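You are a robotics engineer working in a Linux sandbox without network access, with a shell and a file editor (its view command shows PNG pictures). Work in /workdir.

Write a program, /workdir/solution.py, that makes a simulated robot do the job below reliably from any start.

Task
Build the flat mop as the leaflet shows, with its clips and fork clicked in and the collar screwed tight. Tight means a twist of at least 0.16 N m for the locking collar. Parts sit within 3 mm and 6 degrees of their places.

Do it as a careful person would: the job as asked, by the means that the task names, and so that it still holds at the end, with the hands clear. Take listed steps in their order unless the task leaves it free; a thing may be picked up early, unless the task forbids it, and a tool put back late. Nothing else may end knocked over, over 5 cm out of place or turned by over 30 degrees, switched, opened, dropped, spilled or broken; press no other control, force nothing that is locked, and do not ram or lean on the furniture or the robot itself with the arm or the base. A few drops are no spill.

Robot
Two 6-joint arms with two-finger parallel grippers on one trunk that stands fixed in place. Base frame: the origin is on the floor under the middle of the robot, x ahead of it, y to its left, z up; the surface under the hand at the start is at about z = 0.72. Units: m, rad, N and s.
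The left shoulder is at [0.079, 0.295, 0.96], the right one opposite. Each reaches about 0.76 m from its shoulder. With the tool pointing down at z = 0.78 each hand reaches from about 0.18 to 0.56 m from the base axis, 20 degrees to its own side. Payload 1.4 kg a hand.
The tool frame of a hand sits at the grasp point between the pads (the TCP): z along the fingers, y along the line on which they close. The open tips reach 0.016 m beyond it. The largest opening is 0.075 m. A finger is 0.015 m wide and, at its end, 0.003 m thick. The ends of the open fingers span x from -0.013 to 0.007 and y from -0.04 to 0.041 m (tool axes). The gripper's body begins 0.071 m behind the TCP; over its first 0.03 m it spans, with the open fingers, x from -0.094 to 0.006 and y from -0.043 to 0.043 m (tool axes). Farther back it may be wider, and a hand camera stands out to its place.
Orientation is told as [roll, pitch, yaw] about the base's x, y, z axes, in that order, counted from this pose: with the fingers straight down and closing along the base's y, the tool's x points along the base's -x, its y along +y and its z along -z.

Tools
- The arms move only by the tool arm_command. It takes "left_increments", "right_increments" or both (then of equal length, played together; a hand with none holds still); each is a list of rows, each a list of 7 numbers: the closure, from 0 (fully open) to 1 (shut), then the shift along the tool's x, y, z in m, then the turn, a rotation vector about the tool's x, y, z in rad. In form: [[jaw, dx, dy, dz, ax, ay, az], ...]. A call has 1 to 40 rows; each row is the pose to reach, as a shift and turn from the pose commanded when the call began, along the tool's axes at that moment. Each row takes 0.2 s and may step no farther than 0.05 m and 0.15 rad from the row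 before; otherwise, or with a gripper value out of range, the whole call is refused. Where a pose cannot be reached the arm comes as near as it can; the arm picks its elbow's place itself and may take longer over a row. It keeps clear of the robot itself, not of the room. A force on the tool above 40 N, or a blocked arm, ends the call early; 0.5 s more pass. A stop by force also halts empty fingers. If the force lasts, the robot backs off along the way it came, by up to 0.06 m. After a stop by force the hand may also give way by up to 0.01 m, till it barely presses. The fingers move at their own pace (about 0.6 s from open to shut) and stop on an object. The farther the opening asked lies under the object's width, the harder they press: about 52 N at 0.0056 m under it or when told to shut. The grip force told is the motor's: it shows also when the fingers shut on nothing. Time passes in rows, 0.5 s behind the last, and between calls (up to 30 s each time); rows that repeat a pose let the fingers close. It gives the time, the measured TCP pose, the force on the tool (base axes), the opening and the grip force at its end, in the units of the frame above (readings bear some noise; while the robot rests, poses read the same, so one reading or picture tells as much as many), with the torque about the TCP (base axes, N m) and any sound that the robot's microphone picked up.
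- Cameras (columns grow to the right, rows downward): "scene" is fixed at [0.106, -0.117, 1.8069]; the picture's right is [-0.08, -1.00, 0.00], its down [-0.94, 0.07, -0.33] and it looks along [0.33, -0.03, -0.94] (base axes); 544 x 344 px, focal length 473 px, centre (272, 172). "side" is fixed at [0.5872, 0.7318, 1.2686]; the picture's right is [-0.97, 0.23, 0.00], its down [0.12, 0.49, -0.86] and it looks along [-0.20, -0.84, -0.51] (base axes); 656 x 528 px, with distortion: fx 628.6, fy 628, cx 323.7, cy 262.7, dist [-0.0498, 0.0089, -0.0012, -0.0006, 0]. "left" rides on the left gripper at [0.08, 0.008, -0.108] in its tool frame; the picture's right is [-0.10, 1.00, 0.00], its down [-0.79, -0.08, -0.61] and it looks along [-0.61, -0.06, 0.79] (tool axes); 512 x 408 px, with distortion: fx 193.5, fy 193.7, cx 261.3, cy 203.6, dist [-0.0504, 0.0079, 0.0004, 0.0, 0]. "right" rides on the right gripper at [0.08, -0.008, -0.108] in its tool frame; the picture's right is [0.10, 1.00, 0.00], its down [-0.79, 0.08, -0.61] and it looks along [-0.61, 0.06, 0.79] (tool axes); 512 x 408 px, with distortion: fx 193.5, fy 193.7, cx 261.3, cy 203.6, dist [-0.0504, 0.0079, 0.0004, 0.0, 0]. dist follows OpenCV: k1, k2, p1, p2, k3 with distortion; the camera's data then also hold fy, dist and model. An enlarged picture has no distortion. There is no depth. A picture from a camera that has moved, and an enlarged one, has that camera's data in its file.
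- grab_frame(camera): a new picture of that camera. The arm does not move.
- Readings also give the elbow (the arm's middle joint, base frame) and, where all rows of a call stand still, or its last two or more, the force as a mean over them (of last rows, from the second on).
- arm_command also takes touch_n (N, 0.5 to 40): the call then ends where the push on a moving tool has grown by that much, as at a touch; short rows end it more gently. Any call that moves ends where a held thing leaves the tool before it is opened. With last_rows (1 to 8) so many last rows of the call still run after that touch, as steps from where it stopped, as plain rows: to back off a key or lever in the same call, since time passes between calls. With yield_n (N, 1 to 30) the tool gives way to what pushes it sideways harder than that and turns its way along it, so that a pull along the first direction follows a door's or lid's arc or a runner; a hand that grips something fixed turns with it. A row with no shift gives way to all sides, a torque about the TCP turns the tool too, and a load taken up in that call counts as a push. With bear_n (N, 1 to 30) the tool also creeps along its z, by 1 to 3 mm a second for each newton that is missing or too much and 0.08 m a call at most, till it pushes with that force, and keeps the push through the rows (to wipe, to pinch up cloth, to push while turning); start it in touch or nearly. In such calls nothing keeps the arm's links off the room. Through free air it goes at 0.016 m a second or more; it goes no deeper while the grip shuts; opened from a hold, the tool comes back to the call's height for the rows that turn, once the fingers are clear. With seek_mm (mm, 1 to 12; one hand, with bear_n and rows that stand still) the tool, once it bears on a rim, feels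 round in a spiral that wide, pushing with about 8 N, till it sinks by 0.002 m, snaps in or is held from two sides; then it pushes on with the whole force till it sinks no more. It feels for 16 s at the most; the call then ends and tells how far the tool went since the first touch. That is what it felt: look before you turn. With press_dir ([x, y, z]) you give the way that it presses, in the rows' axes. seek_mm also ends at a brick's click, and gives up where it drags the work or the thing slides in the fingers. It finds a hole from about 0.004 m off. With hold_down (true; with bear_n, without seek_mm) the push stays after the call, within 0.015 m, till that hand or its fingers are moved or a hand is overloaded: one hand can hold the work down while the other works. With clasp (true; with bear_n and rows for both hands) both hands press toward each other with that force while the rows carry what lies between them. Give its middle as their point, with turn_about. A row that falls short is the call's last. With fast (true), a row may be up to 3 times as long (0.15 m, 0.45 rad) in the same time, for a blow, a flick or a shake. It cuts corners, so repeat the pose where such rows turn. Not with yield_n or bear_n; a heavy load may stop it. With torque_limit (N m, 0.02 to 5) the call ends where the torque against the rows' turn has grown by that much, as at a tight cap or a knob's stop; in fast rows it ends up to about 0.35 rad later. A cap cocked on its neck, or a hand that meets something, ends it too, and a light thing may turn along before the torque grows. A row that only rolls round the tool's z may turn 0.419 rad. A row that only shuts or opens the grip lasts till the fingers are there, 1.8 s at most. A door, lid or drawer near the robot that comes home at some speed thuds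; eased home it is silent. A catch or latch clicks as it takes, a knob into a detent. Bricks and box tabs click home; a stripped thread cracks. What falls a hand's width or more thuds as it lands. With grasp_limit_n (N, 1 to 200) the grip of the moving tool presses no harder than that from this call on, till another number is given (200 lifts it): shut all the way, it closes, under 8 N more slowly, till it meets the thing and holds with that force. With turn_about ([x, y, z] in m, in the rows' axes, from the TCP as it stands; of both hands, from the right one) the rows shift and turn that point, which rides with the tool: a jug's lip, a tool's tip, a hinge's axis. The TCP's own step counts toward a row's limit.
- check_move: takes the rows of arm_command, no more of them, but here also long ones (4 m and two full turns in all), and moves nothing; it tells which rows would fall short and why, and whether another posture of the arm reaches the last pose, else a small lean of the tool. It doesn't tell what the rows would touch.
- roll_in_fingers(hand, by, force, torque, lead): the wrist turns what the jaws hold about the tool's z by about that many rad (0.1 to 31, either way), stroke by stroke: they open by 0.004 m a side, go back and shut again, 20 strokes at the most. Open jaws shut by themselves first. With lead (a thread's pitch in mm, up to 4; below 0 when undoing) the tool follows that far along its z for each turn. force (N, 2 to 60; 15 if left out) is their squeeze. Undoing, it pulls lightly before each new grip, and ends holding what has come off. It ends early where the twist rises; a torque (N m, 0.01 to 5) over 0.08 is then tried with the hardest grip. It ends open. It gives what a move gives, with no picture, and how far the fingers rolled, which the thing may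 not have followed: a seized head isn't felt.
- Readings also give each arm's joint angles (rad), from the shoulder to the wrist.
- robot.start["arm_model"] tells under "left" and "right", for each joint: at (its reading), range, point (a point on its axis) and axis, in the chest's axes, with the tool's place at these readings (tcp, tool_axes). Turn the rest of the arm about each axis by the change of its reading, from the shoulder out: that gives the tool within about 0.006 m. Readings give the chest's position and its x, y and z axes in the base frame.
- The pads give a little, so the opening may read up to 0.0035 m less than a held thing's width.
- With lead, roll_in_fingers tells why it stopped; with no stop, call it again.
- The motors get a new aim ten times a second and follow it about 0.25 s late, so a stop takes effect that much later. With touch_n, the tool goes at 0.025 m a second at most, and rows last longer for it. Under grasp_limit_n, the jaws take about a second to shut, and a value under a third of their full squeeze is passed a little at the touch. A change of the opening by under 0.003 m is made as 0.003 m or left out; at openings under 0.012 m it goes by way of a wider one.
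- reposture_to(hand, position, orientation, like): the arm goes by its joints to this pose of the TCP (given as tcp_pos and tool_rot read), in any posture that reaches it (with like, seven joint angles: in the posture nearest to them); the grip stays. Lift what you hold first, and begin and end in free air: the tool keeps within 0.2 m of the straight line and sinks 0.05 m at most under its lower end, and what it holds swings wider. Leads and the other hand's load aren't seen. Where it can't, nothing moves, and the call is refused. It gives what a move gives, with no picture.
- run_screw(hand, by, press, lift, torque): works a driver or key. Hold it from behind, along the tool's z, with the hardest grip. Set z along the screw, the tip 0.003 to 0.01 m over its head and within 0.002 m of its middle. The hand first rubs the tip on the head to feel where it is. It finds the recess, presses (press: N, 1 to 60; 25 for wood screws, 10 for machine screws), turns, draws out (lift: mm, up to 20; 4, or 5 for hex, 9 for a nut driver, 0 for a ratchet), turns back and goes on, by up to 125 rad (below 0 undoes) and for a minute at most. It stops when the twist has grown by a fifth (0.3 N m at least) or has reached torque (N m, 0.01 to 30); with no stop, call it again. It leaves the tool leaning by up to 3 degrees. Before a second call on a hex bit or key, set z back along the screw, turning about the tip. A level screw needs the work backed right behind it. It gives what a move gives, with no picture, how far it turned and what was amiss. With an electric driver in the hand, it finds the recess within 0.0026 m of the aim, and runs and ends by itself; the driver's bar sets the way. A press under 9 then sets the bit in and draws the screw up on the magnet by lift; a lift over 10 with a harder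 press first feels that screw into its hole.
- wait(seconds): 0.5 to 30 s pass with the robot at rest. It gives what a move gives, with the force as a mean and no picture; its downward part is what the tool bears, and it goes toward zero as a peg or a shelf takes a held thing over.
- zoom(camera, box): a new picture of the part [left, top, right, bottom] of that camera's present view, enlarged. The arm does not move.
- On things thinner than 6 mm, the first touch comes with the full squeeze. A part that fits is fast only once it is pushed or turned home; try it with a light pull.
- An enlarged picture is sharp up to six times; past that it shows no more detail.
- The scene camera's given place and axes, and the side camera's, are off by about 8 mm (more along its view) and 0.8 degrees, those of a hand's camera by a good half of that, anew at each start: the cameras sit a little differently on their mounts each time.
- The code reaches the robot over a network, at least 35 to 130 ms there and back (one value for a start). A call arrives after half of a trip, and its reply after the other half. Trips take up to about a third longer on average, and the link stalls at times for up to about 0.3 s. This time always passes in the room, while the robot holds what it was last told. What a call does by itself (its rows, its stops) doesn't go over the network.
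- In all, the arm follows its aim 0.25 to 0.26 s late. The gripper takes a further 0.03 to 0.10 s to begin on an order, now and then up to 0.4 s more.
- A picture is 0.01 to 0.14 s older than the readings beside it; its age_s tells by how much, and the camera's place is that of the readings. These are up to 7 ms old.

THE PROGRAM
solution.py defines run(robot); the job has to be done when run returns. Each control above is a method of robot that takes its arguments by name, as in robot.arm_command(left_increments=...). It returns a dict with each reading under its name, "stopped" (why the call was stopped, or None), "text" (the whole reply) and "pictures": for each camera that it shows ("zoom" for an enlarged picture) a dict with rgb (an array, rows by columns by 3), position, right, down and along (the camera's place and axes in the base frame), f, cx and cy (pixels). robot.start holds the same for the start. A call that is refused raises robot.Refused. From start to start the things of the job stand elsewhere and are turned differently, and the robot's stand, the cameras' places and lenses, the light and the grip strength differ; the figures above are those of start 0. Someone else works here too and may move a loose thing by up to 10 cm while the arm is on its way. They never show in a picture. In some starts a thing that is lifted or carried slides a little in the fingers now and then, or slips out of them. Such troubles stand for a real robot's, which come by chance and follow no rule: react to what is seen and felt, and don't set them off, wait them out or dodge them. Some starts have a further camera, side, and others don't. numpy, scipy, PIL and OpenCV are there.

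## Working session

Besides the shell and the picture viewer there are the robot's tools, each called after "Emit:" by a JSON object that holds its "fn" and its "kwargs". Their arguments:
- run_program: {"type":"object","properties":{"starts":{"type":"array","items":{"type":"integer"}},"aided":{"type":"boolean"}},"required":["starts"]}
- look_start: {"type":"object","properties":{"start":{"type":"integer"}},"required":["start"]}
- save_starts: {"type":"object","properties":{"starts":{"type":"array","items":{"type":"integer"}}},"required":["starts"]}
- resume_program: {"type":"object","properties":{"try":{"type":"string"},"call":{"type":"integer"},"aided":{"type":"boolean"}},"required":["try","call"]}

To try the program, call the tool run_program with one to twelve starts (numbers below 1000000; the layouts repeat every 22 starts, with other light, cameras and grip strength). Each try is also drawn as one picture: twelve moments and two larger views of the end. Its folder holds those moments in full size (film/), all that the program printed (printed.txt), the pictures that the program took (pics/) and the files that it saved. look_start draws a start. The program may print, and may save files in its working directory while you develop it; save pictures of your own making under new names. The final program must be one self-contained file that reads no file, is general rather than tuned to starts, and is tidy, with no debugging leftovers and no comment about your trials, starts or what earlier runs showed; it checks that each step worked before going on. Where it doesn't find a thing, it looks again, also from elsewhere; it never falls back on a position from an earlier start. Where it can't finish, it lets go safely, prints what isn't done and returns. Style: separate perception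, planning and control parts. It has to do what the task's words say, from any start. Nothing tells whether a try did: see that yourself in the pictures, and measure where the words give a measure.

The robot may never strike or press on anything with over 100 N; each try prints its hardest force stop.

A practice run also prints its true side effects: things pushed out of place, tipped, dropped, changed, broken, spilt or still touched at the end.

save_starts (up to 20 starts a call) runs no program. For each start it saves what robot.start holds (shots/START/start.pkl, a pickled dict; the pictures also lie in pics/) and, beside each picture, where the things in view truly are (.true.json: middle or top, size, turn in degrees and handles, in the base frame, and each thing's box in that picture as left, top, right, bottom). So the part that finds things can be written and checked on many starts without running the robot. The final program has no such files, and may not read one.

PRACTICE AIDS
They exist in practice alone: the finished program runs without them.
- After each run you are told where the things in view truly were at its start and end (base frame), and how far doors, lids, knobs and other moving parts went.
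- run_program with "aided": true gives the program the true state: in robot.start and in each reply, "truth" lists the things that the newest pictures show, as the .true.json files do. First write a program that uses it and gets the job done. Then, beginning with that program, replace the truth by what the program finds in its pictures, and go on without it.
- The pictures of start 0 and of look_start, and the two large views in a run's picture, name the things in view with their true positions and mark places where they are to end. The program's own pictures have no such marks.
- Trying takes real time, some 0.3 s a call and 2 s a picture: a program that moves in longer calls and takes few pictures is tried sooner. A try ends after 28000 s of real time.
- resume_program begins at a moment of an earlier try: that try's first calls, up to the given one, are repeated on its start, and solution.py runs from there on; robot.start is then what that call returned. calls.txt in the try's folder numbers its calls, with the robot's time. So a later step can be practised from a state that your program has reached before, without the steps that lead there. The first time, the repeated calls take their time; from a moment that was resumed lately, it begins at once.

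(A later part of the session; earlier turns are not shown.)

```bash
cd /workdir && cat src/c_models.py
```

```text
# =============================================================================
# Models of the parts and the hands
# =============================================================================

COLOURS = TEAL, YELLOW, RED, DARK, GREY, WOOD, METAL, CLOTH = range(8)
ALONG_X = rot(Y * np.pi / 2)


@dataclass
class Shape:
    """What a camera can see of a rigid thing: convex solids with their colours, their edges and their skin.

    An edge sample has the columns: point, tangent, the normals of its two faces, rounding, colour.
    A skin sample has: point, normal, colour.
    """
    solids: list
    colours: list
    edges: np.ndarray
    skin: np.ndarray

    def moved(self, T):
        edges, skin = self.edges.copy(), self.skin.copy()
        for samples, vectors in ((edges, 4), (skin, 2)):
            for k in range(vectors):
                samples[:, 3 * k:3 * k + 3] = samples[:, 3 * k:3 * k + 3] @ T[:3, :3].T
            samples[:, :3] += T[:3, 3]
        return Shape([solid.moved(T) for solid in self.solids], self.colours, edges, skin)

    def __add__(self, other):
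        return Shape(self.solids + other.solids, self.colours + other.colours,
                     np.vstack([self.edges, other.edges]), np.vstack([self.skin, other.skin]))

    @property
    def corners(self):
        return np.vstack([solid.corners for solid in self.solids])


def sample_lines(a, b, spacing):
    """Points along the lines from a to b, and the line that each one belongs to."""
    counts = np.maximum(1, np.round(np.linalg.norm(b - a, axis=1) / spacing)).astype(int)
    line = np.repeat(np.arange(len(a)), counts)
    share = np.concatenate([(np.arange(n) + 0.5) / n for n in counts])
    return a[line] + (b - a)[line] * share[:, None], line


def body(colour, solids, rounding=0.8 * MM, spacing=2.5 * MM):
    edges, skin = [], []
    for solid in solids:
        a, b, left, right = solid.edges()
        points, line = sample_lines(a, b, spacing)
        left, right = left[line], right[line]
        core = points - rounding * (left + right) / (1 + np.maximum((left * right).sum(1, keepdims=True), 0))
        edges.append(np.c_[core, unit(b - a)[line], left, right, np.tile([rounding, colour], (len(line), 1))])
        points, normals = solid.skin(1.6 * spacing)
        skin.append(np.c_[points, normals, np.full(len(points), colour)])
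    return Shape(list(solids), [colour] * len(solids), np.vstack(edges), np.vstack(skin))


def rim(colour, outline, frame, spacing=2.5 * MM):
    """The edge of an opening in the face whose normal is the frame's z."""
    following = np.roll(outline, -1, axis=0)
    points, line = sample_lines(outline, following, spacing)
    edges = np.c_[points, unit(following - outline)[line], np.tile([*Z, *Z, 0, colour], (len(line), 1))]
    return Shape([], [], edges, np.zeros((0, 7))).moved(frame)


def mm(*values):
    return np.array(values, float) * MM


def mm_box(x, y, z):
    return box(*mm(x, y, z).T)


def mm_drum(*profile, frame=np.eye(4), count=32):
    return drum(mm(*profile), frame, count)


def cross_hole(colour, radius, x, z):
    """The mouth of a hole along x, in the face that looks away from the middle."""
    return rim(colour, ring(radius * MM, 0, 16), pose(rot(Y * np.sign(x) * np.pi / 2), mm(x, 0, z)))


PLATE_TOP = 18 * MM
CLIP_HOLES = mm((95, 23, 0), (95, -23, 0), (-95, 23, 0), (-95, -23, 0))
CLIP_STEM, CLIP_HEIGHT = mm(9, 19)
RECESS_DEPTH, FORK_BASE, FORK_HALF, HINGE_HEIGHT = mm(8, 14.3, 21.5, 32.8)
SOCKET_HEIGHT, SOCKET_BORE, SOCKET_THREAD = mm(78, 40, 17.5)
PIN_LENGTH, TUBE_LENGTH, COLLAR_HEIGHT, STAND_HEIGHT, STAND_FLOOR = mm(46, 212, 27, 50, 8)


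def plate_shape():
    corners = [ring(12.2 * MM, z * MM) + mm(x, y, 0) for x in (-117.5, 117.5) for y in (-35.2, 35.2) for z in (0, -11.5)]
    shape = body(TEAL, [Solid(np.vstack(corners))], 0.3 * MM, 4 * MM)
    for hole in CLIP_HOLES:
        shape += rim(TEAL, ring(7.9 * MM, 0, 16), shift(hole))
    recess = mm((22.5, 17.5, 0), (-22.5, 17.5, 0), (-22.5, -17.5, 0), (22.5, -17.5, 0))
    shape += rim(TEAL, recess, np.eye(4), 4 * MM)
    cloth = mm_box((-135, 135), (-52.5, 52.5), (-18, -12.5))
    return shape + Shape([cloth], [CLOTH], shape.edges[:0], shape.skin[:0])


def clip_shape():
    return body(YELLOW, [mm_drum((7.1, 0.4), (7.1, 9)), mm_drum((14, 9), (14, 16.8), (12, 19))], 0.2 * MM)


def fork_shape():
    solids = [mm_box((-21.5, 21.5), (-16.4, 16.4), (0, 14.3))]
    holes = []
    for side in (-1, 1):
        top = [(10.9 * np.cos(a), 32.9 + 10.9 * np.sin(a)) for a in np.linspace(0, np.pi, 11)]
        profile = top + [(-10.9, 14.3), (10.9, 14.3)]
        solids.append(Solid(mm(*[(side * x, y, z) for x in (12.5, 21.6) for y, z in profile])))
        solids.append(mm_box((-12.6, 12.6), (side * 13.8, side * 16.6), (14.3, 19.5)))
        outer = cross_hole(DARK, 3.7, 21.6, 32.8)
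        holes += [outer.moved(turn(Z * np.pi * (side < 0))), outer.moved(turn(Z * np.pi * (side < 0)) @ shift(mm(-34.1, 0, 0)))]
    return sum(holes, body(DARK, solids))


def socket_shape():
    shape = body(GREY, [mm_box((-11.8, 11.8), (-11, 11), (0, 33.4)), mm_drum((16, 33.4), (16, 60.3)),
                        mm_drum((14.15, 60.3), (14.15, 78))], 0.5 * MM)
    shape += rim(GREY, ring(11.5 * MM, 0), shift(Z * SOCKET_HEIGHT))
    return shape + cross_hole(GREY, 3.2, 11.8, 18.2) + cross_hole(GREY, 3.2, -11.8, 18.2)


def pin_shape():
    shaft = mm_drum((2.45, 0), (2.45, 43.6), (0.8, 46), frame=pose(ALONG_X), count=16)
    return body(RED, [mm_box((-23.8, 0), (-7.9, 7.9), (-7.9, 7.9))], 1.5 * MM, 2 * MM) + body(RED, [shaft], 0, 2 * MM)


def tube_shape():
    return (body(METAL, [mm_drum((11, 0), (11, 190))], 0.3 * MM, 4 * MM)
            + body(DARK, [mm_drum((8, 190), (8, 210), (6.5, 212))], 0.3 * MM))


def collar_shape():
    shape = body(RED, [mm_drum((19.7, 0), (19.7, 20.4)), mm_drum((18, 20.4), (18, 27))], 0.4 * MM)
    return (shape + rim(RED, ring(11.7 * MM, 0), shift(Z * COLLAR_HEIGHT))
            + rim(RED, ring(14.7 * MM, 0), turn(X * np.pi)))


def stand_shape():
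    return body(WOOD, [mm_box((-35, 35), (-35, 35), (0, 50))], 0.3 * MM, 4 * MM)


def leaflet_shape():
    """The leaning sheet with its large picture of the plate, which lies over the origin."""
    def sheet(colour, sides, ends, lift):
        return body(colour, [Solid(mm(*[(0.516 * s - 24 - lift + d, y, 0.855 * s) for s in ends for y in sides
                                        for d in (0, 0.5)]))], 0, 8 * MM)

    prop = Solid(mm(*[(x, y, z) for x, z in ((-23, 0), (137, 265), (170, 0)) for y in (-108, 312)]))
    paper, picture = sheet(CLOTH, (-108, 312), (0, 310), 0), sheet(TEAL, (-86, 86), (14, 80), 1)
    return picture + Shape([prop], [CLOTH], paper.edges, paper.skin[::12])


FINGER_TIP = mm((5.8, 16, 2.8), (-5.3, 16, 1.7), (-21.5, -3, 3.8), (5.7, -3, 6.3))
FINGER_MIDDLE = mm((5.7, -3, 6.3), (-21.5, -3, 3.8), (-43, -30, 15), (6, -30, 17))
FINGER_ROOT = mm((6, -30, 17), (-43, -30, 15), (-94, -55, 22), (-94, -66, 22), (7, -66, 22), (7, -55, 22))
FINGERS = [[Solid([(x, side * y, z) for x, z, thickness in profile for y in (0, thickness)])
            for profile in (FINGER_TIP, FINGER_MIDDLE, FINGER_ROOT)] for side in (-1, 1)]
FINGER_REACH = 16 * MM
WIDEST = 75 * MM
HAND_BODY = [mm_box((-94, 6), (-43, 43), (-87, -58)), mm_box((-94, -70), (-20, 20), (-110, -87)),
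             mm_drum((30, -190), (30, -87), frame=shift(mm(-44, 0, 0)), count=12),
             mm_box((-14, 78), (-12, 12), (-130, -114)),
             mm_box((-16, 16), (-23, 23), (-14, 14)).moved(pose(rot(-Y * 37 * DEG), mm(91, 0, -121)))]


def finger_solids(width):
    return [solid.moved(shift(Y * side * width / 2)) for side, finger in zip((-1, 1), FINGERS) for solid in finger]


def fingertips_shape(width):
    shape = body(DARK, finger_solids(width)[::3], 0, 1.2 * MM)
    shape.edges = shape.edges[shape.edges[:, 2] > FINGER_TIP[:, 1].min() + 0.5 * MM]
    return shape


def resting(shape, R):
    """The pose in which the shape, turned by R, lies on the table over the origin."""
    corners = shape.corners @ R.T
    middle = (corners.min(axis=0) + corners.max(axis=0)) / 2
    return pose(R, (-middle[0], -middle[1], TABLE_Z - corners[:, 2].min()))


def grasps_at(point, closing_axes, width):
    """Tool poses that pinch a point along each closing axis, from every side, with the part's width there."""
    found = []
    for axis in closing_axes:
        start = align(Y, axis)
        for sign in (0, np.pi):
            R = start @ rot(Z * sign) @ spins(Y, np.arange(0, 360, 7.5) * DEG)
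            found += [(T, width) for T in transforms(R, point - R @ mm(0, 0, 11))]
    return found


def diameters(step):
    return spins(Z, np.arange(0, 180, step) * DEG) @ Y


@dataclass(eq=False)
class Kind:
    """A kind of part: its shape, how it can lie on the table and how it can be held.

    Its first rest is the usual one. It looks the same after a turn by the period about its z (0: any turn).
    """
    name: str
    shape: Shape
    colour: int
    period: float
    rests: list
    grasps: list = field(default_factory=list)
    centred: bool = True

    def __post_init__(self):
        self.rests = [resting(self.shape, rot(vector)) if self.centred else shift(TABLE_Z * Z) for vector in self.rests]
        corners = self.shape.corners
        self.middle = (corners.min(axis=0) + corners.max(axis=0)) / 2
        self.radius = np.linalg.norm(corners - self.middle, axis=1).max()
        self.hull = Solid(corners)
        self.cloud = np.vstack([solid.cloud(10 * MM) for solid in self.shape.solids])
        self.widths = np.array([width for _, width in self.grasps])
        self.grasps = np.array([T for T, _ in self.grasps])


UPRIGHT, ON_SIDE, ON_END, UPSIDE_DOWN = 0 * X, X * np.pi / 2, Y * np.pi / 2, X * np.pi
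PLATE = Kind("plate", plate_shape(), TEAL, np.pi, [UPRIGHT])
LEAFLET = Kind("leaflet", leaflet_shape(), TEAL, 2 * np.pi, [UPRIGHT], centred=False)
STAND = Kind("stand", stand_shape(), WOOD, np.pi / 2, [UPRIGHT])
CLIP = Kind("clip", clip_shape(), YELLOW, 0, [UPRIGHT, UPSIDE_DOWN, ON_SIDE, X * 52.7 * DEG],
            grasps_at(mm(0, 0, 15.8), diameters(15), 28 * MM) + grasps_at(mm(0, 0, 18), diameters(15), 28 * MM))
FORK = Kind("fork", fork_shape(), DARK, np.pi, [ON_SIDE, UPRIGHT, ON_END],
            grasps_at(mm(0, 0, 27), [X], 43 * MM))
SOCKET = Kind("socket", socket_shape(), GREY, np.pi, [UPRIGHT, UPSIDE_DOWN, ON_SIDE, ON_END],
              grasps_at(mm(0, 0, 44), diameters(15), 32 * MM))
PIN = Kind("pin", pin_shape(), RED, 2 * np.pi, [UPRIGHT], grasps_at(mm(-14, 0, 0), [Y], 16 * MM))
TUBE = Kind("tube", tube_shape(), METAL, 0, [ON_SIDE], grasps_at(mm(0, 0, 165), diameters(15), 22 * MM))
COLLAR = Kind("collar", collar_shape(), RED, 0, [UPRIGHT, UPSIDE_DOWN, ON_SIDE],
              grasps_at(mm(0, 0, 10), diameters(15), 39 * MM))
```

```bash
cd /workdir && cat src/d_perception.py src/e_calibration.py src/e_search.py
```

```text
# =============================================================================
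# Perception: fitting shapes to pictures
# =============================================================================

CLEAR_COLOURS = (TEAL, YELLOW, RED, WOOD)
OUTLINE_DOUBT = 0.07 * MM


def ramp(x, low, high):
    return np.clip((x - low) / (high - low), 0, 1)


def sample(image, uv):
    """The image's values at pixel places (..., 2)."""
    flat = uv.reshape(-1, 2).astype(np.float32)
    grid = np.resize(flat, (-(-max(len(flat), 1) // 1024), 1024, 2))
    values = cv2.remap(image, grid, None, cv2.INTER_LINEAR, borderMode=cv2.BORDER_REPLICATE)
    return values.reshape((-1,) + image.shape[2:])[:len(flat)].reshape(uv.shape[:-1] + image.shape[2:])


def thinned(count, most):
    return np.unique(np.linspace(0, count - 1, min(count, most)).astype(int))


def chroma(rgb):
    """Logarithms of red and of blue against green."""
    logs = np.log(rgb + 2.0)
    return logs[..., 0] - logs[..., 1], logs[..., 2] - logs[..., 1]


class View:
    """An undistorted picture with its camera's pose, the table's chroma in it and the solids that block it."""

    def __init__(self, rgb, camera, f, centre, table_chroma, blockers=()):
        self.image = cv2.GaussianBlur(rgb.astype(np.float32), (0, 0), 0.8)
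        self.camera, self.f, self.centre = camera, f, np.asarray(centre, float)
        self.table_chroma, self.blockers = table_chroma, list(blockers)

    @property
    def eye(self):
        return self.camera[:3, 3]

    def project(self, points):
        local = (points - self.eye) @ self.camera[:3, :3]
        return self.centre + self.f * local[..., :2] / np.maximum(local[..., 2:], 1e-3)

    def shows(self, uv, border=3):
        return ((uv > border) & (uv < np.array(self.image.shape[1::-1]) - 1 - border)).all(axis=-1)

    def scale(self, point):
        """Pixels for each metre at that point."""
        return self.f / max((point - self.eye) @ self.camera[:3, 2], 0.02)

    @cached_property
    def tints(self):
        """Red and blue against the table's, and the brightness against the picture's, as logarithms."""
        smooth = cv2.GaussianBlur(self.image, (0, 0), 0.9)
        red, blue = chroma(smooth)
        light = np.log(smooth.mean(axis=2) + 2)
        return red - self.table_chroma[0], blue - self.table_chroma[1], light - np.percentile(light[::8, ::8], 70)

    @cached_property
    def likeness(self):
        """For each colour, how much each pixel looks like it, from 0 to 1."""
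        red, blue, light = self.tints
        teal, scarlet = ramp(-red, 0.25, 0.5), ramp(red, 0.42, 0.65) * ramp(blue, -0.45, -0.25)
        yellow = ramp(-blue - red, 0.3, 0.55) * (1 - scarlet)
        plain = (1 - teal) * (1 - ramp(red, 0.15, 0.35))
        maps = {TEAL: teal, YELLOW: yellow, RED: scarlet,
                DARK: plain * ramp(blue - red, 0.05, 0.2) * ramp(-light, 0.25, 0.6),
                GREY: plain * ramp(blue - red, 0.0, 0.13) * ramp(light, -1.1, -0.6),
                WOOD: ramp(red - blue, 0.22, 0.4) * ramp(red, 0.08, 0.17) * (1 - scarlet) * (1 - yellow),
                METAL: plain * ramp(blue - red, -0.2, -0.05), CLOTH: plain}
        return [maps[colour].astype(np.float32) for colour in COLOURS]

    def like(self, colours, uv):
        """The likeness at pixel places (n, ..., 2) to each one's own colour (n)."""
        result = np.zeros(uv.shape[:-1], np.float32)
        for colour in np.unique(colours):
            result[colours == colour] = sample(self.likeness[colour], uv[colours == colour])
        return result

    @cached_property
    def edge_field(self):
        """Thin edges as vectors of their doubled angle, longer where they are clearer."""
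        dx, dy = (cv2.Sobel(self.image, cv2.CV_32F, *order, scale=1 / 4) for order in ((1, 0), (0, 1)))
        doubled = np.dstack([(dx * dx - dy * dy).sum(axis=2), 2 * (dx * dy).sum(axis=2)])
        power = np.linalg.norm(doubled, axis=2) + 1e-6
        strength = np.sqrt(power) / (self.image.mean(axis=2) + 25)
        ridge = strength > 0.85 * cv2.dilate(strength, np.ones((3, 3)))
        return doubled * (ridge * ramp(strength, 0.04, 0.16) / power)[..., None]


@dataclass
class Edges:
    """The edge samples of a shape that one view shows, in the shape's frame and in the picture."""
    points: np.ndarray
    uv: np.ndarray
    across: np.ndarray
    colour: np.ndarray
    outline: np.ndarray
    weight: np.ndarray
    outside: np.ndarray


def visible_edges(shape, T, view, blockers=(), most=400):
    eye = apply(inv(T), view.eye)
    ray = unit(eye - shape.edges[:, :3])
    a, b = (shape.edges[:, 6:9] * ray).sum(axis=1), (shape.edges[:, 9:12] * ray).sum(axis=1)
    flat = (shape.edges[:, 6:9] * shape.edges[:, 9:12]).sum(axis=1)
    contour, opening = a * b < 0, flat > 0.9999
    crease = (np.minimum(a, b) > 0.17) & (opening | (flat < 0.85))
    keep = np.flatnonzero((contour | crease) & (np.abs((shape.edges[:, 3:6] * ray).sum(axis=1)) < 0.96))
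    keep = keep[view.shows(view.project(apply(T, shape.edges[keep, :3])))]
    keep = keep[thinned(len(keep), most)]
    core, tangent, left, right, rest = np.split(shape.edges[keep], [3, 6, 9, 12], axis=1)
    a, b, contour, opening, flat = a[keep, None], b[keep, None], contour[keep], opening[keep], flat[keep, None]
    normal = unit(np.where(contour[:, None], left * np.abs(b) + right * np.abs(a), left + right))
    points, colour = core + rest[:, :1] * normal, rest[:, 1].astype(int)
    sharp = core + rest[:, :1] * (left + right) / (1 + np.maximum(flat, 0))
    world = apply(T, points)
    seen = ~hidden(shape.solids, eye, sharp + 0.1 * MM * normal, -0.03 * MM)
    seen &= ~hidden([*view.blockers, *blockers], view.eye, world + unit(view.eye - world) * 2.5 * MM, 1 * MM)
    seen &= (colour != DARK) | ~hidden(view.blockers, view.eye, 3 * world - 2 * view.eye, 1 * MM)
    outside = points + 2 * MM * normal
    outline = contour.copy()
    for solid, its_colour in zip(shape.solids, shape.colours):
        outline &= (colour != its_colour) | ~solid.crossed(eye, 3 * (points + 1 * MM * normal) - 2 * eye)
    uv = view.project(world)
    along = unit(view.project(apply(T, points + 0.1 * MM * tangent)) - uv)
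    across = np.c_[-along[:, 1], along[:, 0]]
    across *= np.where(((view.project(apply(T, outside)) - uv) * across).sum(axis=1) < 0, -1, 1)[:, None]
    weight = np.where(outline | opening, 1.0, 0.35)
    return Edges(*(column[seen] for column in (points, uv, across, colour, outline, weight, outside)))


def visible_skin(shape, T, view, blockers=(), most=120):
    """Points of the skin that the view shows, in the shape's frame, and their colours."""
    eye = apply(inv(T), view.eye)
    facing = (unit(eye - shape.skin[:, :3]) * shape.skin[:, 3:6]).sum(axis=1)
    skin = shape.skin[facing > 0.15 + 0.7 * (np.arange(len(facing)) * 0.618 % 1)]
    skin = skin[view.shows(view.project(apply(T, skin[:, :3])))]
    skin = skin[thinned(len(skin), most)]
    seen = ~hidden(shape.solids, eye, skin[:, :3] + 0.2 * MM * skin[:, 3:6])
    seen &= ~hidden([*view.blockers, *blockers], view.eye, apply(T, skin[:, :3]), 0.5 * MM)
    return skin[seen, :3], skin[seen, 6].astype(int)


def trace(view, edges, reach):
    """For each sample, the likeliest picture edge within reach pixels across it: its place and clearness."""
    reach = int(np.clip(np.ceil(reach), 2, 40))
    steps = np.arange(-reach - 3, reach + 4)
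    lines = edges.uv[:, None] + steps[:, None] * edges.across[:, None]
    along = np.c_[edges.across[:, 1], -edges.across[:, 0]][:, None]
    profile = sum(sample(view.image, lines + side * along) for side in (-2.6, -1.3, 0, 1.3, 2.6)) / 5
    slope = np.linalg.norm(profile[:, 2:] - profile[:, :-2], axis=2)[:, 1:-1]
    before, here, after = slope[:, :-2], slope[:, 1:-1], slope[:, 2:]
    contrast = here / (profile[:, 3:-3].mean(axis=2) + 25)
    like = view.like(edges.colour, lines)
    inner, outer = like[:, :-6], like[:, 6:]
    doubt = np.where(np.isin(edges.colour, CLEAR_COLOURS), 0.08, 0.45)[:, None]
    fitting = doubt + (1 - doubt) * inner * np.where(edges.outline[:, None], 1 - 0.9 * outer, outer)
    merit = ((here >= before) & (here > after)) * contrast / (contrast + 0.15) * fitting
    best = (merit * np.exp(-(steps[3:-3] / reach) ** 2)).argmax(axis=1)
    before, here, after, contrast, fitting, merit = (
        column[np.arange(len(best)), best] for column in (before, here, after, contrast, fitting, merit))
    offset = steps[3:-3][best] + np.clip((before - after) / (2 * np.minimum(before - 2 * here + after, -1e-6)), -0.5, 0.5)
    clearness = (merit > 0) * ramp(contrast, 0.03, 0.11) * ramp(fitting, 0, 0.45)
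    return edges.uv + offset[:, None] * edges.across, clearness


def belief(shifts, turns, axes=np.eye(3)):
    """The information on a pose that is known within these spreads along and about the given axes."""
    both = np.kron(np.eye(2), axes)
    return both @ np.diag(1 / np.r_[np.broadcast_to(shifts, 3), np.broadcast_to(turns, 3)] ** 2) @ both.T


@dataclass
class Fit:
    """A shape's pose from pictures; the pictures' own information on it and how well they bear it out."""
    pose: np.ndarray
    information: np.ndarray
    support: float
    colour: float
    count: int

    @property
    def score(self):
        return self.support * (0.4 + 0.6 * self.colour) * min(1.0, self.count / 25)


def fit_edges(shape, T, views, prior, reach=3 * MM, blockers=(), expected=None):
    """Moves the shape from T onto the views' edges; the prior holds it near the expected pose."""
    expected = T if expected is None else expected
    middle = shape.corners.mean(axis=0)
    reaches = [reach, reach]
    while reaches[-1] > 0.9 * MM:
        reaches.append(reaches[-1] * 0.6)
    for reach in reaches + reaches[-1:]:
        found = []
        for view in views:
            edges = visible_edges(shape, T, view, blockers)
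            if len(edges.points):
                scale = view.scale(apply(T, middle))
                found.append((view, edges, scale, *trace(view, edges, reach * scale)))
        for _ in range(3):
            information, pull, agreed, total, count = np.zeros((6, 6)), np.zeros(6), 0.0, 1e-9, 0
            for view, edges, scale, targets, clearness in found:
                world = apply(T, edges.points)
                local = (world - view.eye) @ view.camera[:3, :3]
                miss = ((targets - view.project(world)) * edges.across).sum(axis=1)
                slope = np.c_[edges.across, -(edges.across * local[:, :2]).sum(axis=1) / local[:, 2]]
                slope = slope * view.f / local[:, 2:] @ view.camera[:3, :3].T
                jacobian = np.c_[slope, np.cross(world - T[:3, 3], slope)]
                swelling = edges.outline * scale
                spread = np.hypot(0.35, 0.25 * reach * scale)
                weight = edges.weight * clearness / (1 + (miss / (2 * spread)) ** 2) ** 2 / (3 * spread**2)
                coupling = jacobian.T @ (weight * swelling)
                firmness = weight @ swelling**2 + 1 / OUTLINE_DOUBT**2
                information += jacobian.T @ (jacobian * weight[:, None]) - np.outer(coupling, coupling) / firmness
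                pull += jacobian.T @ (weight * miss) - coupling * (weight @ (swelling * miss)) / firmness
                agreed += edges.weight @ (clearness * (np.abs(miss) < np.hypot(0.9, 0.5 * MM * scale)))
                total, count = total + edges.weight.sum(), count + len(miss)
            T = nudge(T, np.linalg.solve(information + prior, pull + prior @ gap(T, expected)))
    likes = [np.zeros(1)]
    for view in views:
        points, colours = visible_skin(shape, T, view, blockers)
        likes.append(view.like(colours, view.project(apply(T, points))))
    return Fit(T, information, agreed / total, float(np.concatenate(likes).mean()), count)


def match(shape, poses, offsets, view, grain, blockers=(), keep=3):
    """The few poses, each shifted by one of the offsets, that look most like the view, for a grid of that grain."""
    blur = max(0.55 * grain * view.scale(apply(poses[0], shape.corners.mean(axis=0))), 0.7)
    edge_field = cv2.GaussianBlur(view.edge_field, (0, 0), blur) * max(1.0, 1.3 * blur)
    ranked = []
    for T in poses:
        edges = visible_edges(shape, T, view, blockers, most=140)
        skin, colours = visible_skin(shape, T, view, blockers, most=50)
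        if len(edges.points) < 12 or not len(skin) or not edges.outline.any():
            continue
        doubled = np.c_[edges.across[:, 0] ** 2 - edges.across[:, 1] ** 2, 2 * edges.across.prod(axis=1)]
        beside = (edges.points + (edges.outside - edges.points) * grain / (2 * MM))[edges.outline][::2]
        on_edges, inside, outside = (view.project(apply(T, points)[:, None] + offsets)
                                     for points in (edges.points, skin, beside))
        lines = np.minimum((sample(edge_field, on_edges) * doubled[:, None]).sum(axis=2), 1)
        merit = (edges.weight @ (lines * view.shows(on_edges, 0)) / edges.weight.sum()
                 + (view.like(colours, inside) * view.shows(inside, 0)).mean(axis=0)
                 - 0.7 * view.like(edges.colour[edges.outline][::2], outside).mean(axis=0))
        ranked += [(merit[k], shift(offsets[k]) @ T) for k in np.argsort(-merit)[:6]]
    best = []
    for _, T in sorted(ranked, key=lambda item: -item[0]):
        steps = [gap(T, other) for other in best]
        if all(np.linalg.norm(step[:3]) > 2.5 * grain or np.linalg.norm(step[3:]) > 0.4 for step in steps):
            best.append(T)
            if len(best) == keep:
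                break
    return best


def disc(radius, grain, u=X, v=Y):
    """Offsets on a grid in the plane of u and v."""
    steps = np.arange(-int(radius / grain), int(radius / grain) + 1) * grain
    a, b = (column.ravel() for column in np.meshgrid(steps, steps))
    return (np.outer(a, u) + np.outer(b, v))[np.hypot(a, b) <= radius]


def rest_poses(kind, place, rests=None):
    """Ways in which a part may lie with its middle over a place, turned in small steps."""
    poses = []
    for rest in kind.rests[:rests]:
        period = kind.period if abs(rest[2, 2]) > 0.99 else 2 * np.pi
        poses += [shift((*place[:2], 0)) @ turn(Z * a) @ rest for a in np.arange(0, max(period, 0.01), 12 * DEG)]
    return poses


def find_near(kind, poses, view, radius, doubt=1.0, blockers=()):
    """The best fit of a part on the table within the radius of these poses; doubt widens the camera's errors."""
    grain = max(kind.radius / 12, 2 * MM)
    prior = belief((0.02, 0.02, 1.5 * MM * doubt), (0.4 * DEG * doubt, 0.4 * DEG * doubt, 0.3))
    starts = match(kind.shape, poses, disc(radius, grain), view, grain, blockers)
    fits = [fit_edges(kind.shape, T, [view], prior, 1.6 * grain, blockers) for T in starts]
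    return max(fits, key=lambda fit: fit.score, default=Fit(poses[0], np.zeros((6, 6)), 0.0, 0.0, 0))
# =============================================================================
# Perception: where the hands truly are
# =============================================================================

def fit_fingertips(view, width):
    """Where the open fingers are in a view whose camera is given in the tool's frame."""
    shape, (right, down, along) = fingertips_shape(width), view.camera[:3, :3].T
    offsets = np.vstack([disc(15 * MM, 1.5 * MM, right, down) + depth * along for depth in mm(*range(-18, 19, 3))])
    fits = [fit_edges(shape, T, [view], belief(6 * MM, 0.4 * DEG), 2.5 * MM, expected=np.eye(4))
            for T in match(shape, [np.eye(4)], offsets, view, 2 * MM)]
    return max(fits, key=lambda fit: fit.support)


class Calibration:
    """A Kalman filter on the arms' errors, fed with the plate as seen from the hands.

    For each arm it holds six joint offsets, the shift and lean of its base and the error of its flange;
    the last three entries are the plate's x, y and heading.
    """
    ARM_SPREAD = np.r_[0.009, 0.009, 0.009, 0.04, 0.025, 0.045, mm(6, 3, 3), 0.008, 0.008, mm(1.5, 1, 1.5), [0.005] * 3]
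    SIGHT_SPREAD = np.r_[[0.9 * MM] * 3, [0.0035] * 3]

    def __init__(self):
        self.state = np.zeros(2 * len(self.ARM_SPREAD) + 3)
        self.spread = np.diag(np.r_[self.ARM_SPREAD, self.ARM_SPREAD, 1, 1, 1] ** 2)

    def tool(self, hand, reading, state=None):
        """The tool's true pose at a reading."""
        errors = (self.state if state is None else state)[:-3].reshape(2, -1)[HANDS.index(hand)]
        base = shift(errors[6:9]) @ turn(np.r_[errors[9:11], 0], ARM_BASE[hand])
        return base @ forward(hand, inverse(hand, reading)[0] + errors[:6]) @ nudge(np.eye(4), errors[11:])

    def reading(self, hand, tool):
        """The reading at which the tool truly has this pose."""
        reading = tool
        for _ in range(4):
            reading = nudge(reading, gap(self.tool(hand, reading), tool))
        return reading

    def plate(self, state=None):
        x, y, yaw = (self.state if state is None else state)[-3:]
        return pose(rot(Z * yaw), (x, y, TABLE_Z + PLATE_TOP))

    def loosen_plate(self, spread, T=None):
        """Lets the plate have moved by about that far, to the pose T if one is given."""
        self.spread[-3:, -3:] += np.diag([spread, spread, spread / 0.1]) ** 2
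        if T is not None:
            self.state[-3:] = T[0, 3], T[1, 3], heading(T[:3, 0])

    def update(self, hand, reading, fit):
        """Takes in a fit of the plate that was made with the present state."""
        in_tool = inv(self.tool(hand, reading)) @ fit.pose
        noise = np.linalg.inv(fit.information + belief(0.05, 0.3)) * 4 + np.diag(self.SIGHT_SPREAD**2)

        def miss(state):
            return gap(self.plate(state), self.tool(hand, reading, state) @ in_tool)

        state = self.state
        for _ in range(2):
            now = miss(state)
            slope = np.array([miss(state + 1e-5 * e) - now for e in np.eye(len(state))]).T / 1e-5
            gain = self.spread @ slope.T @ np.linalg.inv(slope @ self.spread @ slope.T + noise)
            state = self.state - gain @ (now + slope @ (self.state - state))
        self.state, self.spread = state, self.spread - gain @ slope @ self.spread
# =============================================================================
# Perception: searching the table
# =============================================================================

CELL = 3 * MM
GRID = np.stack(np.meshgrid(np.arange(0.17, 0.88, CELL), np.arange(-0.9, 0.6, CELL), indexing="ij"), axis=-1)
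BLOBS = {PLATE: (0.018, 0.04), LEAFLET: (0.04, 0.035), STAND: (0.035, 0.025), CLIP: (0.014, 0.01),
         FORK: (0.018, 0.015), SOCKET: (0.04, 0.013), PIN: (0.008, 0.008), TUBE: (0.011, 0.009),
         COLLAR: (0.015, 0.014)}


@dataclass(eq=False)
class Thing:
    """A thing on the table. Once it is built in, its seat is its pose on the plate."""
    kind: Kind
    pose: np.ndarray
    score: float = 1.0
    seat: np.ndarray = None

    @property
    def middle(self):
        return apply(self.pose, self.kind.middle)

    @property
    def hull(self):
        return self.kind.hull.moved(self.pose)

    @property
    def solids(self):
        return [solid.moved(self.pose) for solid in self.kind.shape.solids]


def from_above(view, image, height):
    """An image of the view laid out on the table's grid at a height, and the cells that the view shows."""
    points = np.dstack([GRID, np.full(GRID.shape[:2], TABLE_Z + height)])
    uv = view.project(points)
    shown = view.shows(uv) & ((points - view.eye) @ view.camera[:3, 2] > 0.03)
    return sample(image, uv) * shown, shown


def blobs(kind, view, blockers, most):
    """Places where the view shows a patch of the part's colour and about its size."""
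    height, size = BLOBS[kind]
    like, shown = from_above(view, view.likeness[kind.colour], height)
    inner, outer, known = (cv2.GaussianBlur(image, (0, 0), share * size / CELL)
                           for image, share in ((like, 0.5), (like, 1.6), (shown.astype(np.float32), 1.6)))
    response = (inner - outer / np.maximum(known, 0.3)) * shown
    peaks = (response > 0.12) & (response == cv2.dilate(response, np.ones((2 * int(1.5 * size / CELL) + 1,) * 2)))
    places = np.c_[GRID[peaks], np.full(peaks.sum(), TABLE_Z + height)][np.argsort(-response[peaks])]
    return places[~hidden([*view.blockers, *blockers], view.eye, places, 6 * MM)][:most]


def search(kind, views, known, most, rests=1, doubt=3.0):
    """The things of a kind that the views show apart from the known ones, the clearest first."""
    found = []
    for view in views:
        blockers = [solid for thing in known for solid in thing.solids]
        for place in blobs(kind, view, blockers, most + 2):
            if any(thing.score > 0.75 and np.linalg.norm((thing.middle - place)[:2]) < 0.03 for thing in found):
                continue
            fit = find_near(kind, rest_poses(kind, place, rests), view, 0.01 + 0.45 * BLOBS[kind][1] + kind.radius / 4,
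                            doubt, blockers)
            found.append(Thing(kind, fit.pose, fit.score * standing_out(kind, fit.pose, view)))
    distinct = []
    for thing in sorted(found, key=lambda thing: -thing.score):
        if all(np.linalg.norm((thing.middle - other.middle)[:2]) > max(0.026, kind.radius) for other in distinct):
            distinct.append(thing)
    return distinct


def standing_out(kind, T, view):
    """How much of the shape's outline has another colour beside it."""
    edges = visible_edges(kind.shape, T, view)
    ours = edges.outline & (edges.colour == kind.colour)
    if not ours.any():
        return 0.0
    beside = edges.points + 2 * (edges.outside - edges.points)
    return 1 - 0.6 * view.like(edges.colour[ours], view.project(apply(T, beside[ours]))).mean()


def bare_table(views):
    """The cells in which some view shows nothing but the table."""
    bare = np.zeros(GRID.shape[:2], bool)
    for view in views:
        red, blue, light = view.tints
        plain = (np.abs(blue - red) < 0.11) & (np.abs(red) < 0.07) & (light > -1.2)
        bare |= from_above(view, plain.astype(np.float32), 0)[0] > 0.5
    return cv2.medianBlur(bare.astype(np.uint8), 5) > 0


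def right_edge(bare):
    """The y at which the table ends on the right, where a wall may stand."""
    share = bare[(GRID[:, 0, 0] > 0.25) & (GRID[:, 0, 0] < 0.58)].mean(axis=0)
    solid = np.convolve(share > 0.45, np.ones(15), "full")[14:] == 15
    return GRID[0, solid.argmax(), 1]


def hole_darkness(T, view):
    """How much darker the view is in the socket's cross hole than around it, if it shows one."""
    eye = apply(inv(T), view.eye)
    centre = np.array([np.sign(eye[0]) * 11.8 * MM, 0, HINGE_HEIGHT - FORK_BASE])
    if abs(unit(eye - centre)[0]) < 0.2:
        return None
    inside, around = (np.median(sample(view.tints[2], view.project(apply(T, centre + ring(r, 0, 12) @ ALONG_X.T))))
                      for r in mm(1.3, 5.5))
    return float(around - inside)
```

```bash
cd /workdir && cat src/f_planning.py src/h_control.py tools/x_collect.py tools/build.py tools/py
```

```text
# =============================================================================
# Planning: room to move
# =============================================================================

FINGER_CLOUD = np.vstack([solid.cloud(9 * MM) for finger in FINGERS for solid in finger])
FINGER_SIDE = np.concatenate([np.full(len(solid.cloud(9 * MM)), side)
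                              for side, finger in zip((-1, 1), FINGERS) for solid in finger])
BODY_CLOUD = np.vstack([solid.cloud(14 * MM) for solid in HAND_BODY])
BODY_MARGIN = 3 * MM
LINK_BALLS = ([(1, Z * z, 0.05) for z in np.linspace(0, UPPER_ARM, 6)]
              + [(2, rot(-Y * FOREARM_BEND)[:, 2] * z + X * -0.02, 0.05) for z in np.linspace(0, FOREARM, 8)]
              + [(3, mm(0, 0, 20), 0.045), (3, mm(-60, 0, 74), 0.045), (3, mm(-60, 0, 30), 0.04)])
HAND_BALLS = [(6, mm(*point), radius * MM) for *point, radius in (
    (-44, 0, -165, 45), (-44, 0, -115, 50), (-70, 0, -70, 62), (-15, 0, -70, 62), (-20, 0, -20, 55),
    (20, 0, -122, 25), (55, 0, -122, 25), (91, 0, -121, 30))]
FURNITURE = [box((-0.15, -0.44, 0), (0.165, 0.44, 0.875)), box((-0.07, -0.05, 0), (0.03, 0.05, 2)),
             box((-1, -2, 0), (2, 2, TABLE_Z))]
JOINT_ROOM, SPARE_REACH = 0.07, 0.012


def balls(frames, layout):
    """The centres (..., n, 3) and radii of balls that ride on an arm's links."""
    link, offset, radius = (np.array(column) for column in zip(*layout))
    frames = frames[..., link, :, :]
    return (frames[..., :3, :3] @ offset[..., None])[..., 0] + frames[..., :3, 3], radius


def reachable(hand, T):
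    _, room, spare = inverse(hand, T)
    return (room > JOINT_ROOM) & (spare > SPARE_REACH)


class Space:
    """The room that one arm has among solids and beside the other arm."""

    def __init__(self, hand, solids, other_joints=None):
        self.hand, self.solids = hand, FURNITURE + list(solids)
        self.other = None
        if other_joints is not None:
            self.other = balls(links(other_hand(hand), other_joints), LINK_BALLS + HAND_BALLS)

    def clearance(self, q, width, load=None, enough=0.03):
        """For joint angles (m, 6): how far arm, hand and load (points in the tool frame) stay from everything."""
        frames = links(self.hand, np.atleast_2d(q))
        local = np.vstack([BODY_CLOUD, FINGER_CLOUD + np.outer(FINGER_SIDE, Y) * width / 2]
                          + ([] if load is None else [load]))
        centres, radii = balls(frames, LINK_BALLS[2:])
        points = np.concatenate([centres, local @ frames[:, 6, :3, :3].transpose(0, 2, 1) + frames[:, 6, None, :3, 3]], 1)
        radii = np.r_[radii, np.full(len(BODY_CLOUD), BODY_MARGIN), np.zeros(len(local) - len(BODY_CLOUD))]
        low, high = (points - radii[:, None]).min(axis=1) - enough, (points + radii[:, None]).max(axis=1) + enough
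        least = np.full(len(points), enough)
        for solid in self.solids:
            near = ((solid.low < high) & (solid.high > low)).all(axis=1)
            if near.any():
                least[near] = np.minimum(least[near], (solid.distance(points[near]) - radii).min(axis=1))
        if self.other is not None:
            outer = np.r_[:len(LINK_BALLS) - 2, len(LINK_BALLS) - 2:len(radii):5]
            apart = np.linalg.norm(points[:, outer, None] - self.other[0], axis=-1)
            least = np.minimum(least, (apart - radii[outer, None] - self.other[1]).min(axis=(1, 2)) - 0.015)
        return least

    def clearance_at(self, poses, width, load=None):
        return self.clearance(inverse(self.hand, np.array(poses))[0], width, load).min()

    def route(self, start, goal, width, load=None, margin=0.022):
        """Joint angles to pass through from start to goal, or None: the shortest free way in a lazy roadmap."""
        ends = np.array([start, goal])
        tools = forward(self.hand, ends)
        allowed = np.minimum(self.clearance(ends, width, load), margin) - 2 * MM
        nodes = [start, goal]
        for T in tools:
            inward = unit((ARM_BASE[self.hand] - T[:3, 3]) * (1, 1, 0))
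            for step in (0.04 * Z, 0.09 * Z, 0.16 * Z + 0.04 * inward, 0.1 * Z + 0.1 * inward, -0.07 * T[:3, 2],
                         -0.14 * T[:3, 2]):
                if inverse(self.hand, shift(step) @ T)[2] > 0:
                    nodes.append(inverse(self.hand, shift(step) @ T)[0])
        chance = np.random.default_rng(0)
        nodes += list(start + (goal - start) * chance.random((60, 1))
                      + chance.normal((0, -0.35, 0, 0, 0, 0), (0.35, 0.3, 0.3, 0.3, 0.2, 0.3), (60, 6)))
        nodes = np.clip(nodes, JOINT_LOW + 0.05, JOINT_HIGH - 0.05)
        nodes[:, 2] = np.maximum(nodes[:, 2], FOREARM_BEND + 0.35)
        nodes[:2] = ends

        def free(q):
            places = forward(self.hand, q)[:, None, :3, 3]
            needed = (allowed + 0.15 * np.linalg.norm(places - tools[:, :3, 3], axis=-1)).min(axis=1)
            return self.clearance(q, width, load) > np.minimum(needed, margin)

        nodes = nodes[np.r_[True, True, free(nodes[2:])]]
        length = joint_distance(nodes[:, None], nodes)
        cost, checked = length + 0.05, set()
        for _ in range(300):
            before = dijkstra(cost, indices=0, return_predecessors=True)[1]
            if before[1] < 0:
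                break
            path = [1]
            while path[0] != 0:
                path.insert(0, before[path[0]])
            for a, b in zip(path, path[1:]):
                if (a, b) not in checked:
                    checked.add((a, b))
                    if not free(np.linspace(nodes[a], nodes[b], int(length[a, b] / 0.015) + 3)[1:-1]).all():
                        cost[a, b] = cost[b, a] = np.inf
                        break
            else:
                return nodes[path]
        return None


def joint_distance(a, b):
    """About how far the hand's parts travel between two postures."""
    return np.linalg.norm((a - b) * (0.5, 0.5, 0.45, 0.25, 0.18, 0.12), axis=-1)


def other_hand(hand):
    return HANDS[hand == "left"]


def parked(hand):
    """Joint angles with the arm folded back and its camera over the table."""
    return np.array([-0.3 if hand == "left" else 0.3, -0.75, 2.2, 1.05, 0, 0])
# =============================================================================
# Control: the arms
# =============================================================================

ROW_SHIFT, ROW_TURN, MOST_ROWS = 0.04, 0.11, 40


class Trouble(Exception):
    """A step did not work out; the message says how."""


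def eased(count):
    """Shares of a way for that many rows, the first and last ones shorter."""
    steps = np.minimum(np.minimum(np.arange(count), np.arange(count)[::-1]) + 1.0, 2)
    return np.cumsum(steps) / steps.sum()


def joint_rows(hand, start, goal, pace=1.0):
    shares = np.linspace(0, 1, 41)
    T = forward(hand, start + np.outer(shares, goal - start))
    turns = Rotation.from_matrix(T[1:, :3, :3] @ T[:-1, :3, :3].transpose(0, 2, 1)).magnitude()
    effort = np.maximum(np.linalg.norm(np.diff(T[:, :3, 3], axis=0), axis=1) / ROW_SHIFT, turns / ROW_TURN) / pace
    effort = np.r_[0, np.cumsum(effort + 1e-9)]
    shares = np.interp(eased(int(effort[-1]) + 2) * effort[-1], effort, shares)
    return list(forward(hand, start + np.outer(shares, goal - start)))


def line_rows(start, goal, step=0.012):
    way = gap(start, goal)
    count = int(max(np.linalg.norm(way[:3]) / step, np.linalg.norm(way[3:]) / (0.6 * ROW_TURN))) + 1
    return [nudge(start, way * (k + 1) / count) for k in range(count)]


class Arm:
    """One arm, moved in the coordinates of its own readings."""

    def __init__(self, link, hand):
        self.link, self.hand = link, hand
        self.closure = 1 - self.width / WIDEST

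    def read(self, name):
        return np.array(self.link.readings[f"{self.hand}_{name}"], float)

    @property
    def reading(self):
        return pose(Rotation.from_euler("xyz", self.read("tool_rot")).as_matrix() @ TOOL_DOWN, self.read("tcp_pos"))

    @property
    def joints(self):
        return inverse(self.hand, self.reading)[0]

    @property
    def width(self):
        return float(self.read("gripper_width"))

    def send(self, steps, **options):
        """One call with steps given as poses in the tool's present frame."""
        rows = [[float(v) for v in (np.clip(self.closure, 0, 1), *D[:3, 3], *rotvec(D[:3, :3]))] for D in steps]
        return self.link.call("arm_command", **{f"{self.hand}_increments": rows}, **options)

    def play(self, poses, **options):
        """Runs through the poses, in as many calls as they need; gives the last reply."""
        while True:
            steps = inv(self.reading) @ np.array(poses[:MOST_ROWS])
            too_far = np.flatnonzero(Rotation.from_matrix(steps[:, :3, :3]).magnitude() > 2)
            count = too_far[0] if len(too_far) else len(steps)
            reply = self.send(steps[:count], **options)
            poses = poses[count:]
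            if reply["stopped"] or not poses:
                return reply

    def follow(self, route, pace=1.0):
        poses = [T for a, b in zip(route, route[1:]) for T in joint_rows(self.hand, a, b, pace)]
        return self.play(poses + poses[-1:] * 2)

    def open_to(self, width):
        self.closure = 1 - min(width, WIDEST) / WIDEST
        return self.send([np.eye(4)])


class Link:
    """The connection to the robot, with its newest readings."""

    def __init__(self, robot):
        self.robot, self.readings = robot, robot.start

    def call(self, name, **arguments):
        try:
            reply = getattr(self.robot, name)(**arguments)
        except self.robot.Refused as refusal:
            raise Trouble(f"{name} was refused: {refusal}") from refusal
        if "left_tcp_pos" in reply:
            self.readings = reply
        return reply
import pickle
def run(robot):
    log=[]
    try: collect(robot,log)
    finally: pickle.dump(({k:v for k,v in robot.start.items()},log),open('log.pkl','wb'))
def campose(c): return pose(Rotation.from_matrix(np.c_[c['right'],c['down'],c['along']]).as_matrix(),c['position'])
KN={'mop plate':PLATE,'cloth clip':CLIP,'swivel fork':FORK,'handle socket':SOCKET,'pivot pin':PIN,'handle tube':TUBE,'locking collar':COLLAR,'handle stand':STAND}
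def collect(robot,log):
    link=Link(robot); arms={h:Arm(link,h) for h in HANDS}; rng=np.random.default_rng(int(abs(robot.start['left_tcp_pos'][0])*1e4))
    mount={h:inv(arms[h].reading)@campose(robot.start['pictures'][h]) for h in HANDS}
    things={}
    def snap(cam,box_,tag):
        r=link.call('zoom',camera=cam,box=[int(x) for x in box_]) if box_ is not None else link.call('grab_frame',camera=cam)
        log.append(dict(tag=tag,cam=cam,pic=list(r['pictures'].values())[0],read={h:arms[h].reading for h in HANDS},width={h:arms[h].width for h in HANDS}))
        for t in r['truth']:
            if 'size' in t: things[(t['name'],round(t['centre'][0],2),round(t['centre'][1],2))]=t
        log[-1]['truth']=r['truth']
    for h in HANDS:
        a=arms[h]; top=min(a.reading[2,3]-0.03,0.99)
        rt=Space(h,[box((0.3,-1,0),(1,1,top))],arms[other_hand(h)].joints).route(a.joints,parked(h),0.075)
        if rt is None: print('no park',h); rt=[a.joints,parked(h)]
        r=a.follow(rt); print(h,len(rt),r['stopped'],np.round(a.joints-parked(h),3))
    for cam in ('scene','left','right'): snap(cam,None,'wide')
    for i in range(3):
        for j in range(2): snap('scene',[i*170,j*160,i*170+204,j*160+184],'survey')
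    for h in HANDS:
        for i in range(3): snap(h,[i*160,0,i*160+192,230],'survey')
    solids=[box((0.63,-1,0),(1,-0.12,1.0)),box((-1,-1,0),(1,-0.6,2))]; items=[]
    for t in things.values():
        if t['name'] in KN:
            k=KN[t['name']]; R=rot(Z*t['yaw']*DEG)@(rot(X*np.pi/2) if t['tilt']>45 else np.eye(3)); T=pose(R,t['centre']-R@k.middle)
            solids.append(k.hull.moved(T)); items.append((k,np.array(t['centre'])))
    log.append(dict(tag='things',things=list(things.values())))
    for h in HANDS:
        a=arms[h]; sp=Space(h,solids,arms[other_hand(h)].joints); cam=mount[h]
        for w in (0.075,0.04,0.015,0.075): a.open_to(w); snap(h,[170,130,342,268],'fingers')
        for k,p in items:
            d=np.linalg.norm((p-ARM_BASE[h])[:2])
            if k is not PLATE and d>np.linalg.norm((p-ARM_BASE[other_hand(h)])[:2]): continue
            for rep in range({PLATE:5,CLIP:1}.get(k,2)):
                for _ in range(300):
                    T=tool_pose(p,heading(p-ARM_BASE[h])+rng.uniform(-1.3,1.3),rng.uniform(-0.4,0.9)); far=rng.uniform(0.05,0.13)+(0.15*rng.random() if k is PLATE else k.radius*0.5)
                    T=T@shift(-Z*far)
                    if k is PLATE: T=T@shift(-X*0.04)
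                    if not reachable(h,T) or sp.clearance_at([T],0.075)<0.028: continue
                    rt=sp.route(a.joints,inverse(h,T)[0],0.075,margin=0.028)
                    if rt is not None: break
                else: print('no look',h,k.name); continue
                r=a.follow(rt)
                if r['stopped']: print(k.name,r['stopped'])
                c=robot.start['pictures'][h]; v=apply(inv(a.reading@cam),p); u=c['cx']+c['f']*v[0]/v[2]; w=c['cy']+c['f']*v[1]/v[2]; s=c['f']*(k.radius+0.035)/v[2]
                snap(h,[max(0,u-s*1.25),max(0,w-s),min(512,u+s*1.25),min(408,w+s)],k.name); log[-1]['target']=p
        rt=sp.route(a.joints,parked(h),0.075); a.follow(rt)
import glob,sys
def build(extra=None,out='/workdir/solution.py',upto=None):
    fs=[f for f in sorted(glob.glob('/workdir/src/[a-z]_*.py')) if upto is None or f.split('/')[-1][0]<=upto]
    s='\n\n'.join(open(f).read().strip('\n')+'\n' for f in fs)
    for e in (extra or []): s+='\n\n'+open(e).read()
    if out: open(out,'w').write(s)
    return s
if __name__=='__main__': build(sys.argv[1:])
#!/bin/bash
OMP_NUM_THREADS=1 OPENBLAS_NUM_THREADS=1 PYTHONPATH=$PYTHONPATH:/workdir/tools exec python "$@"
```

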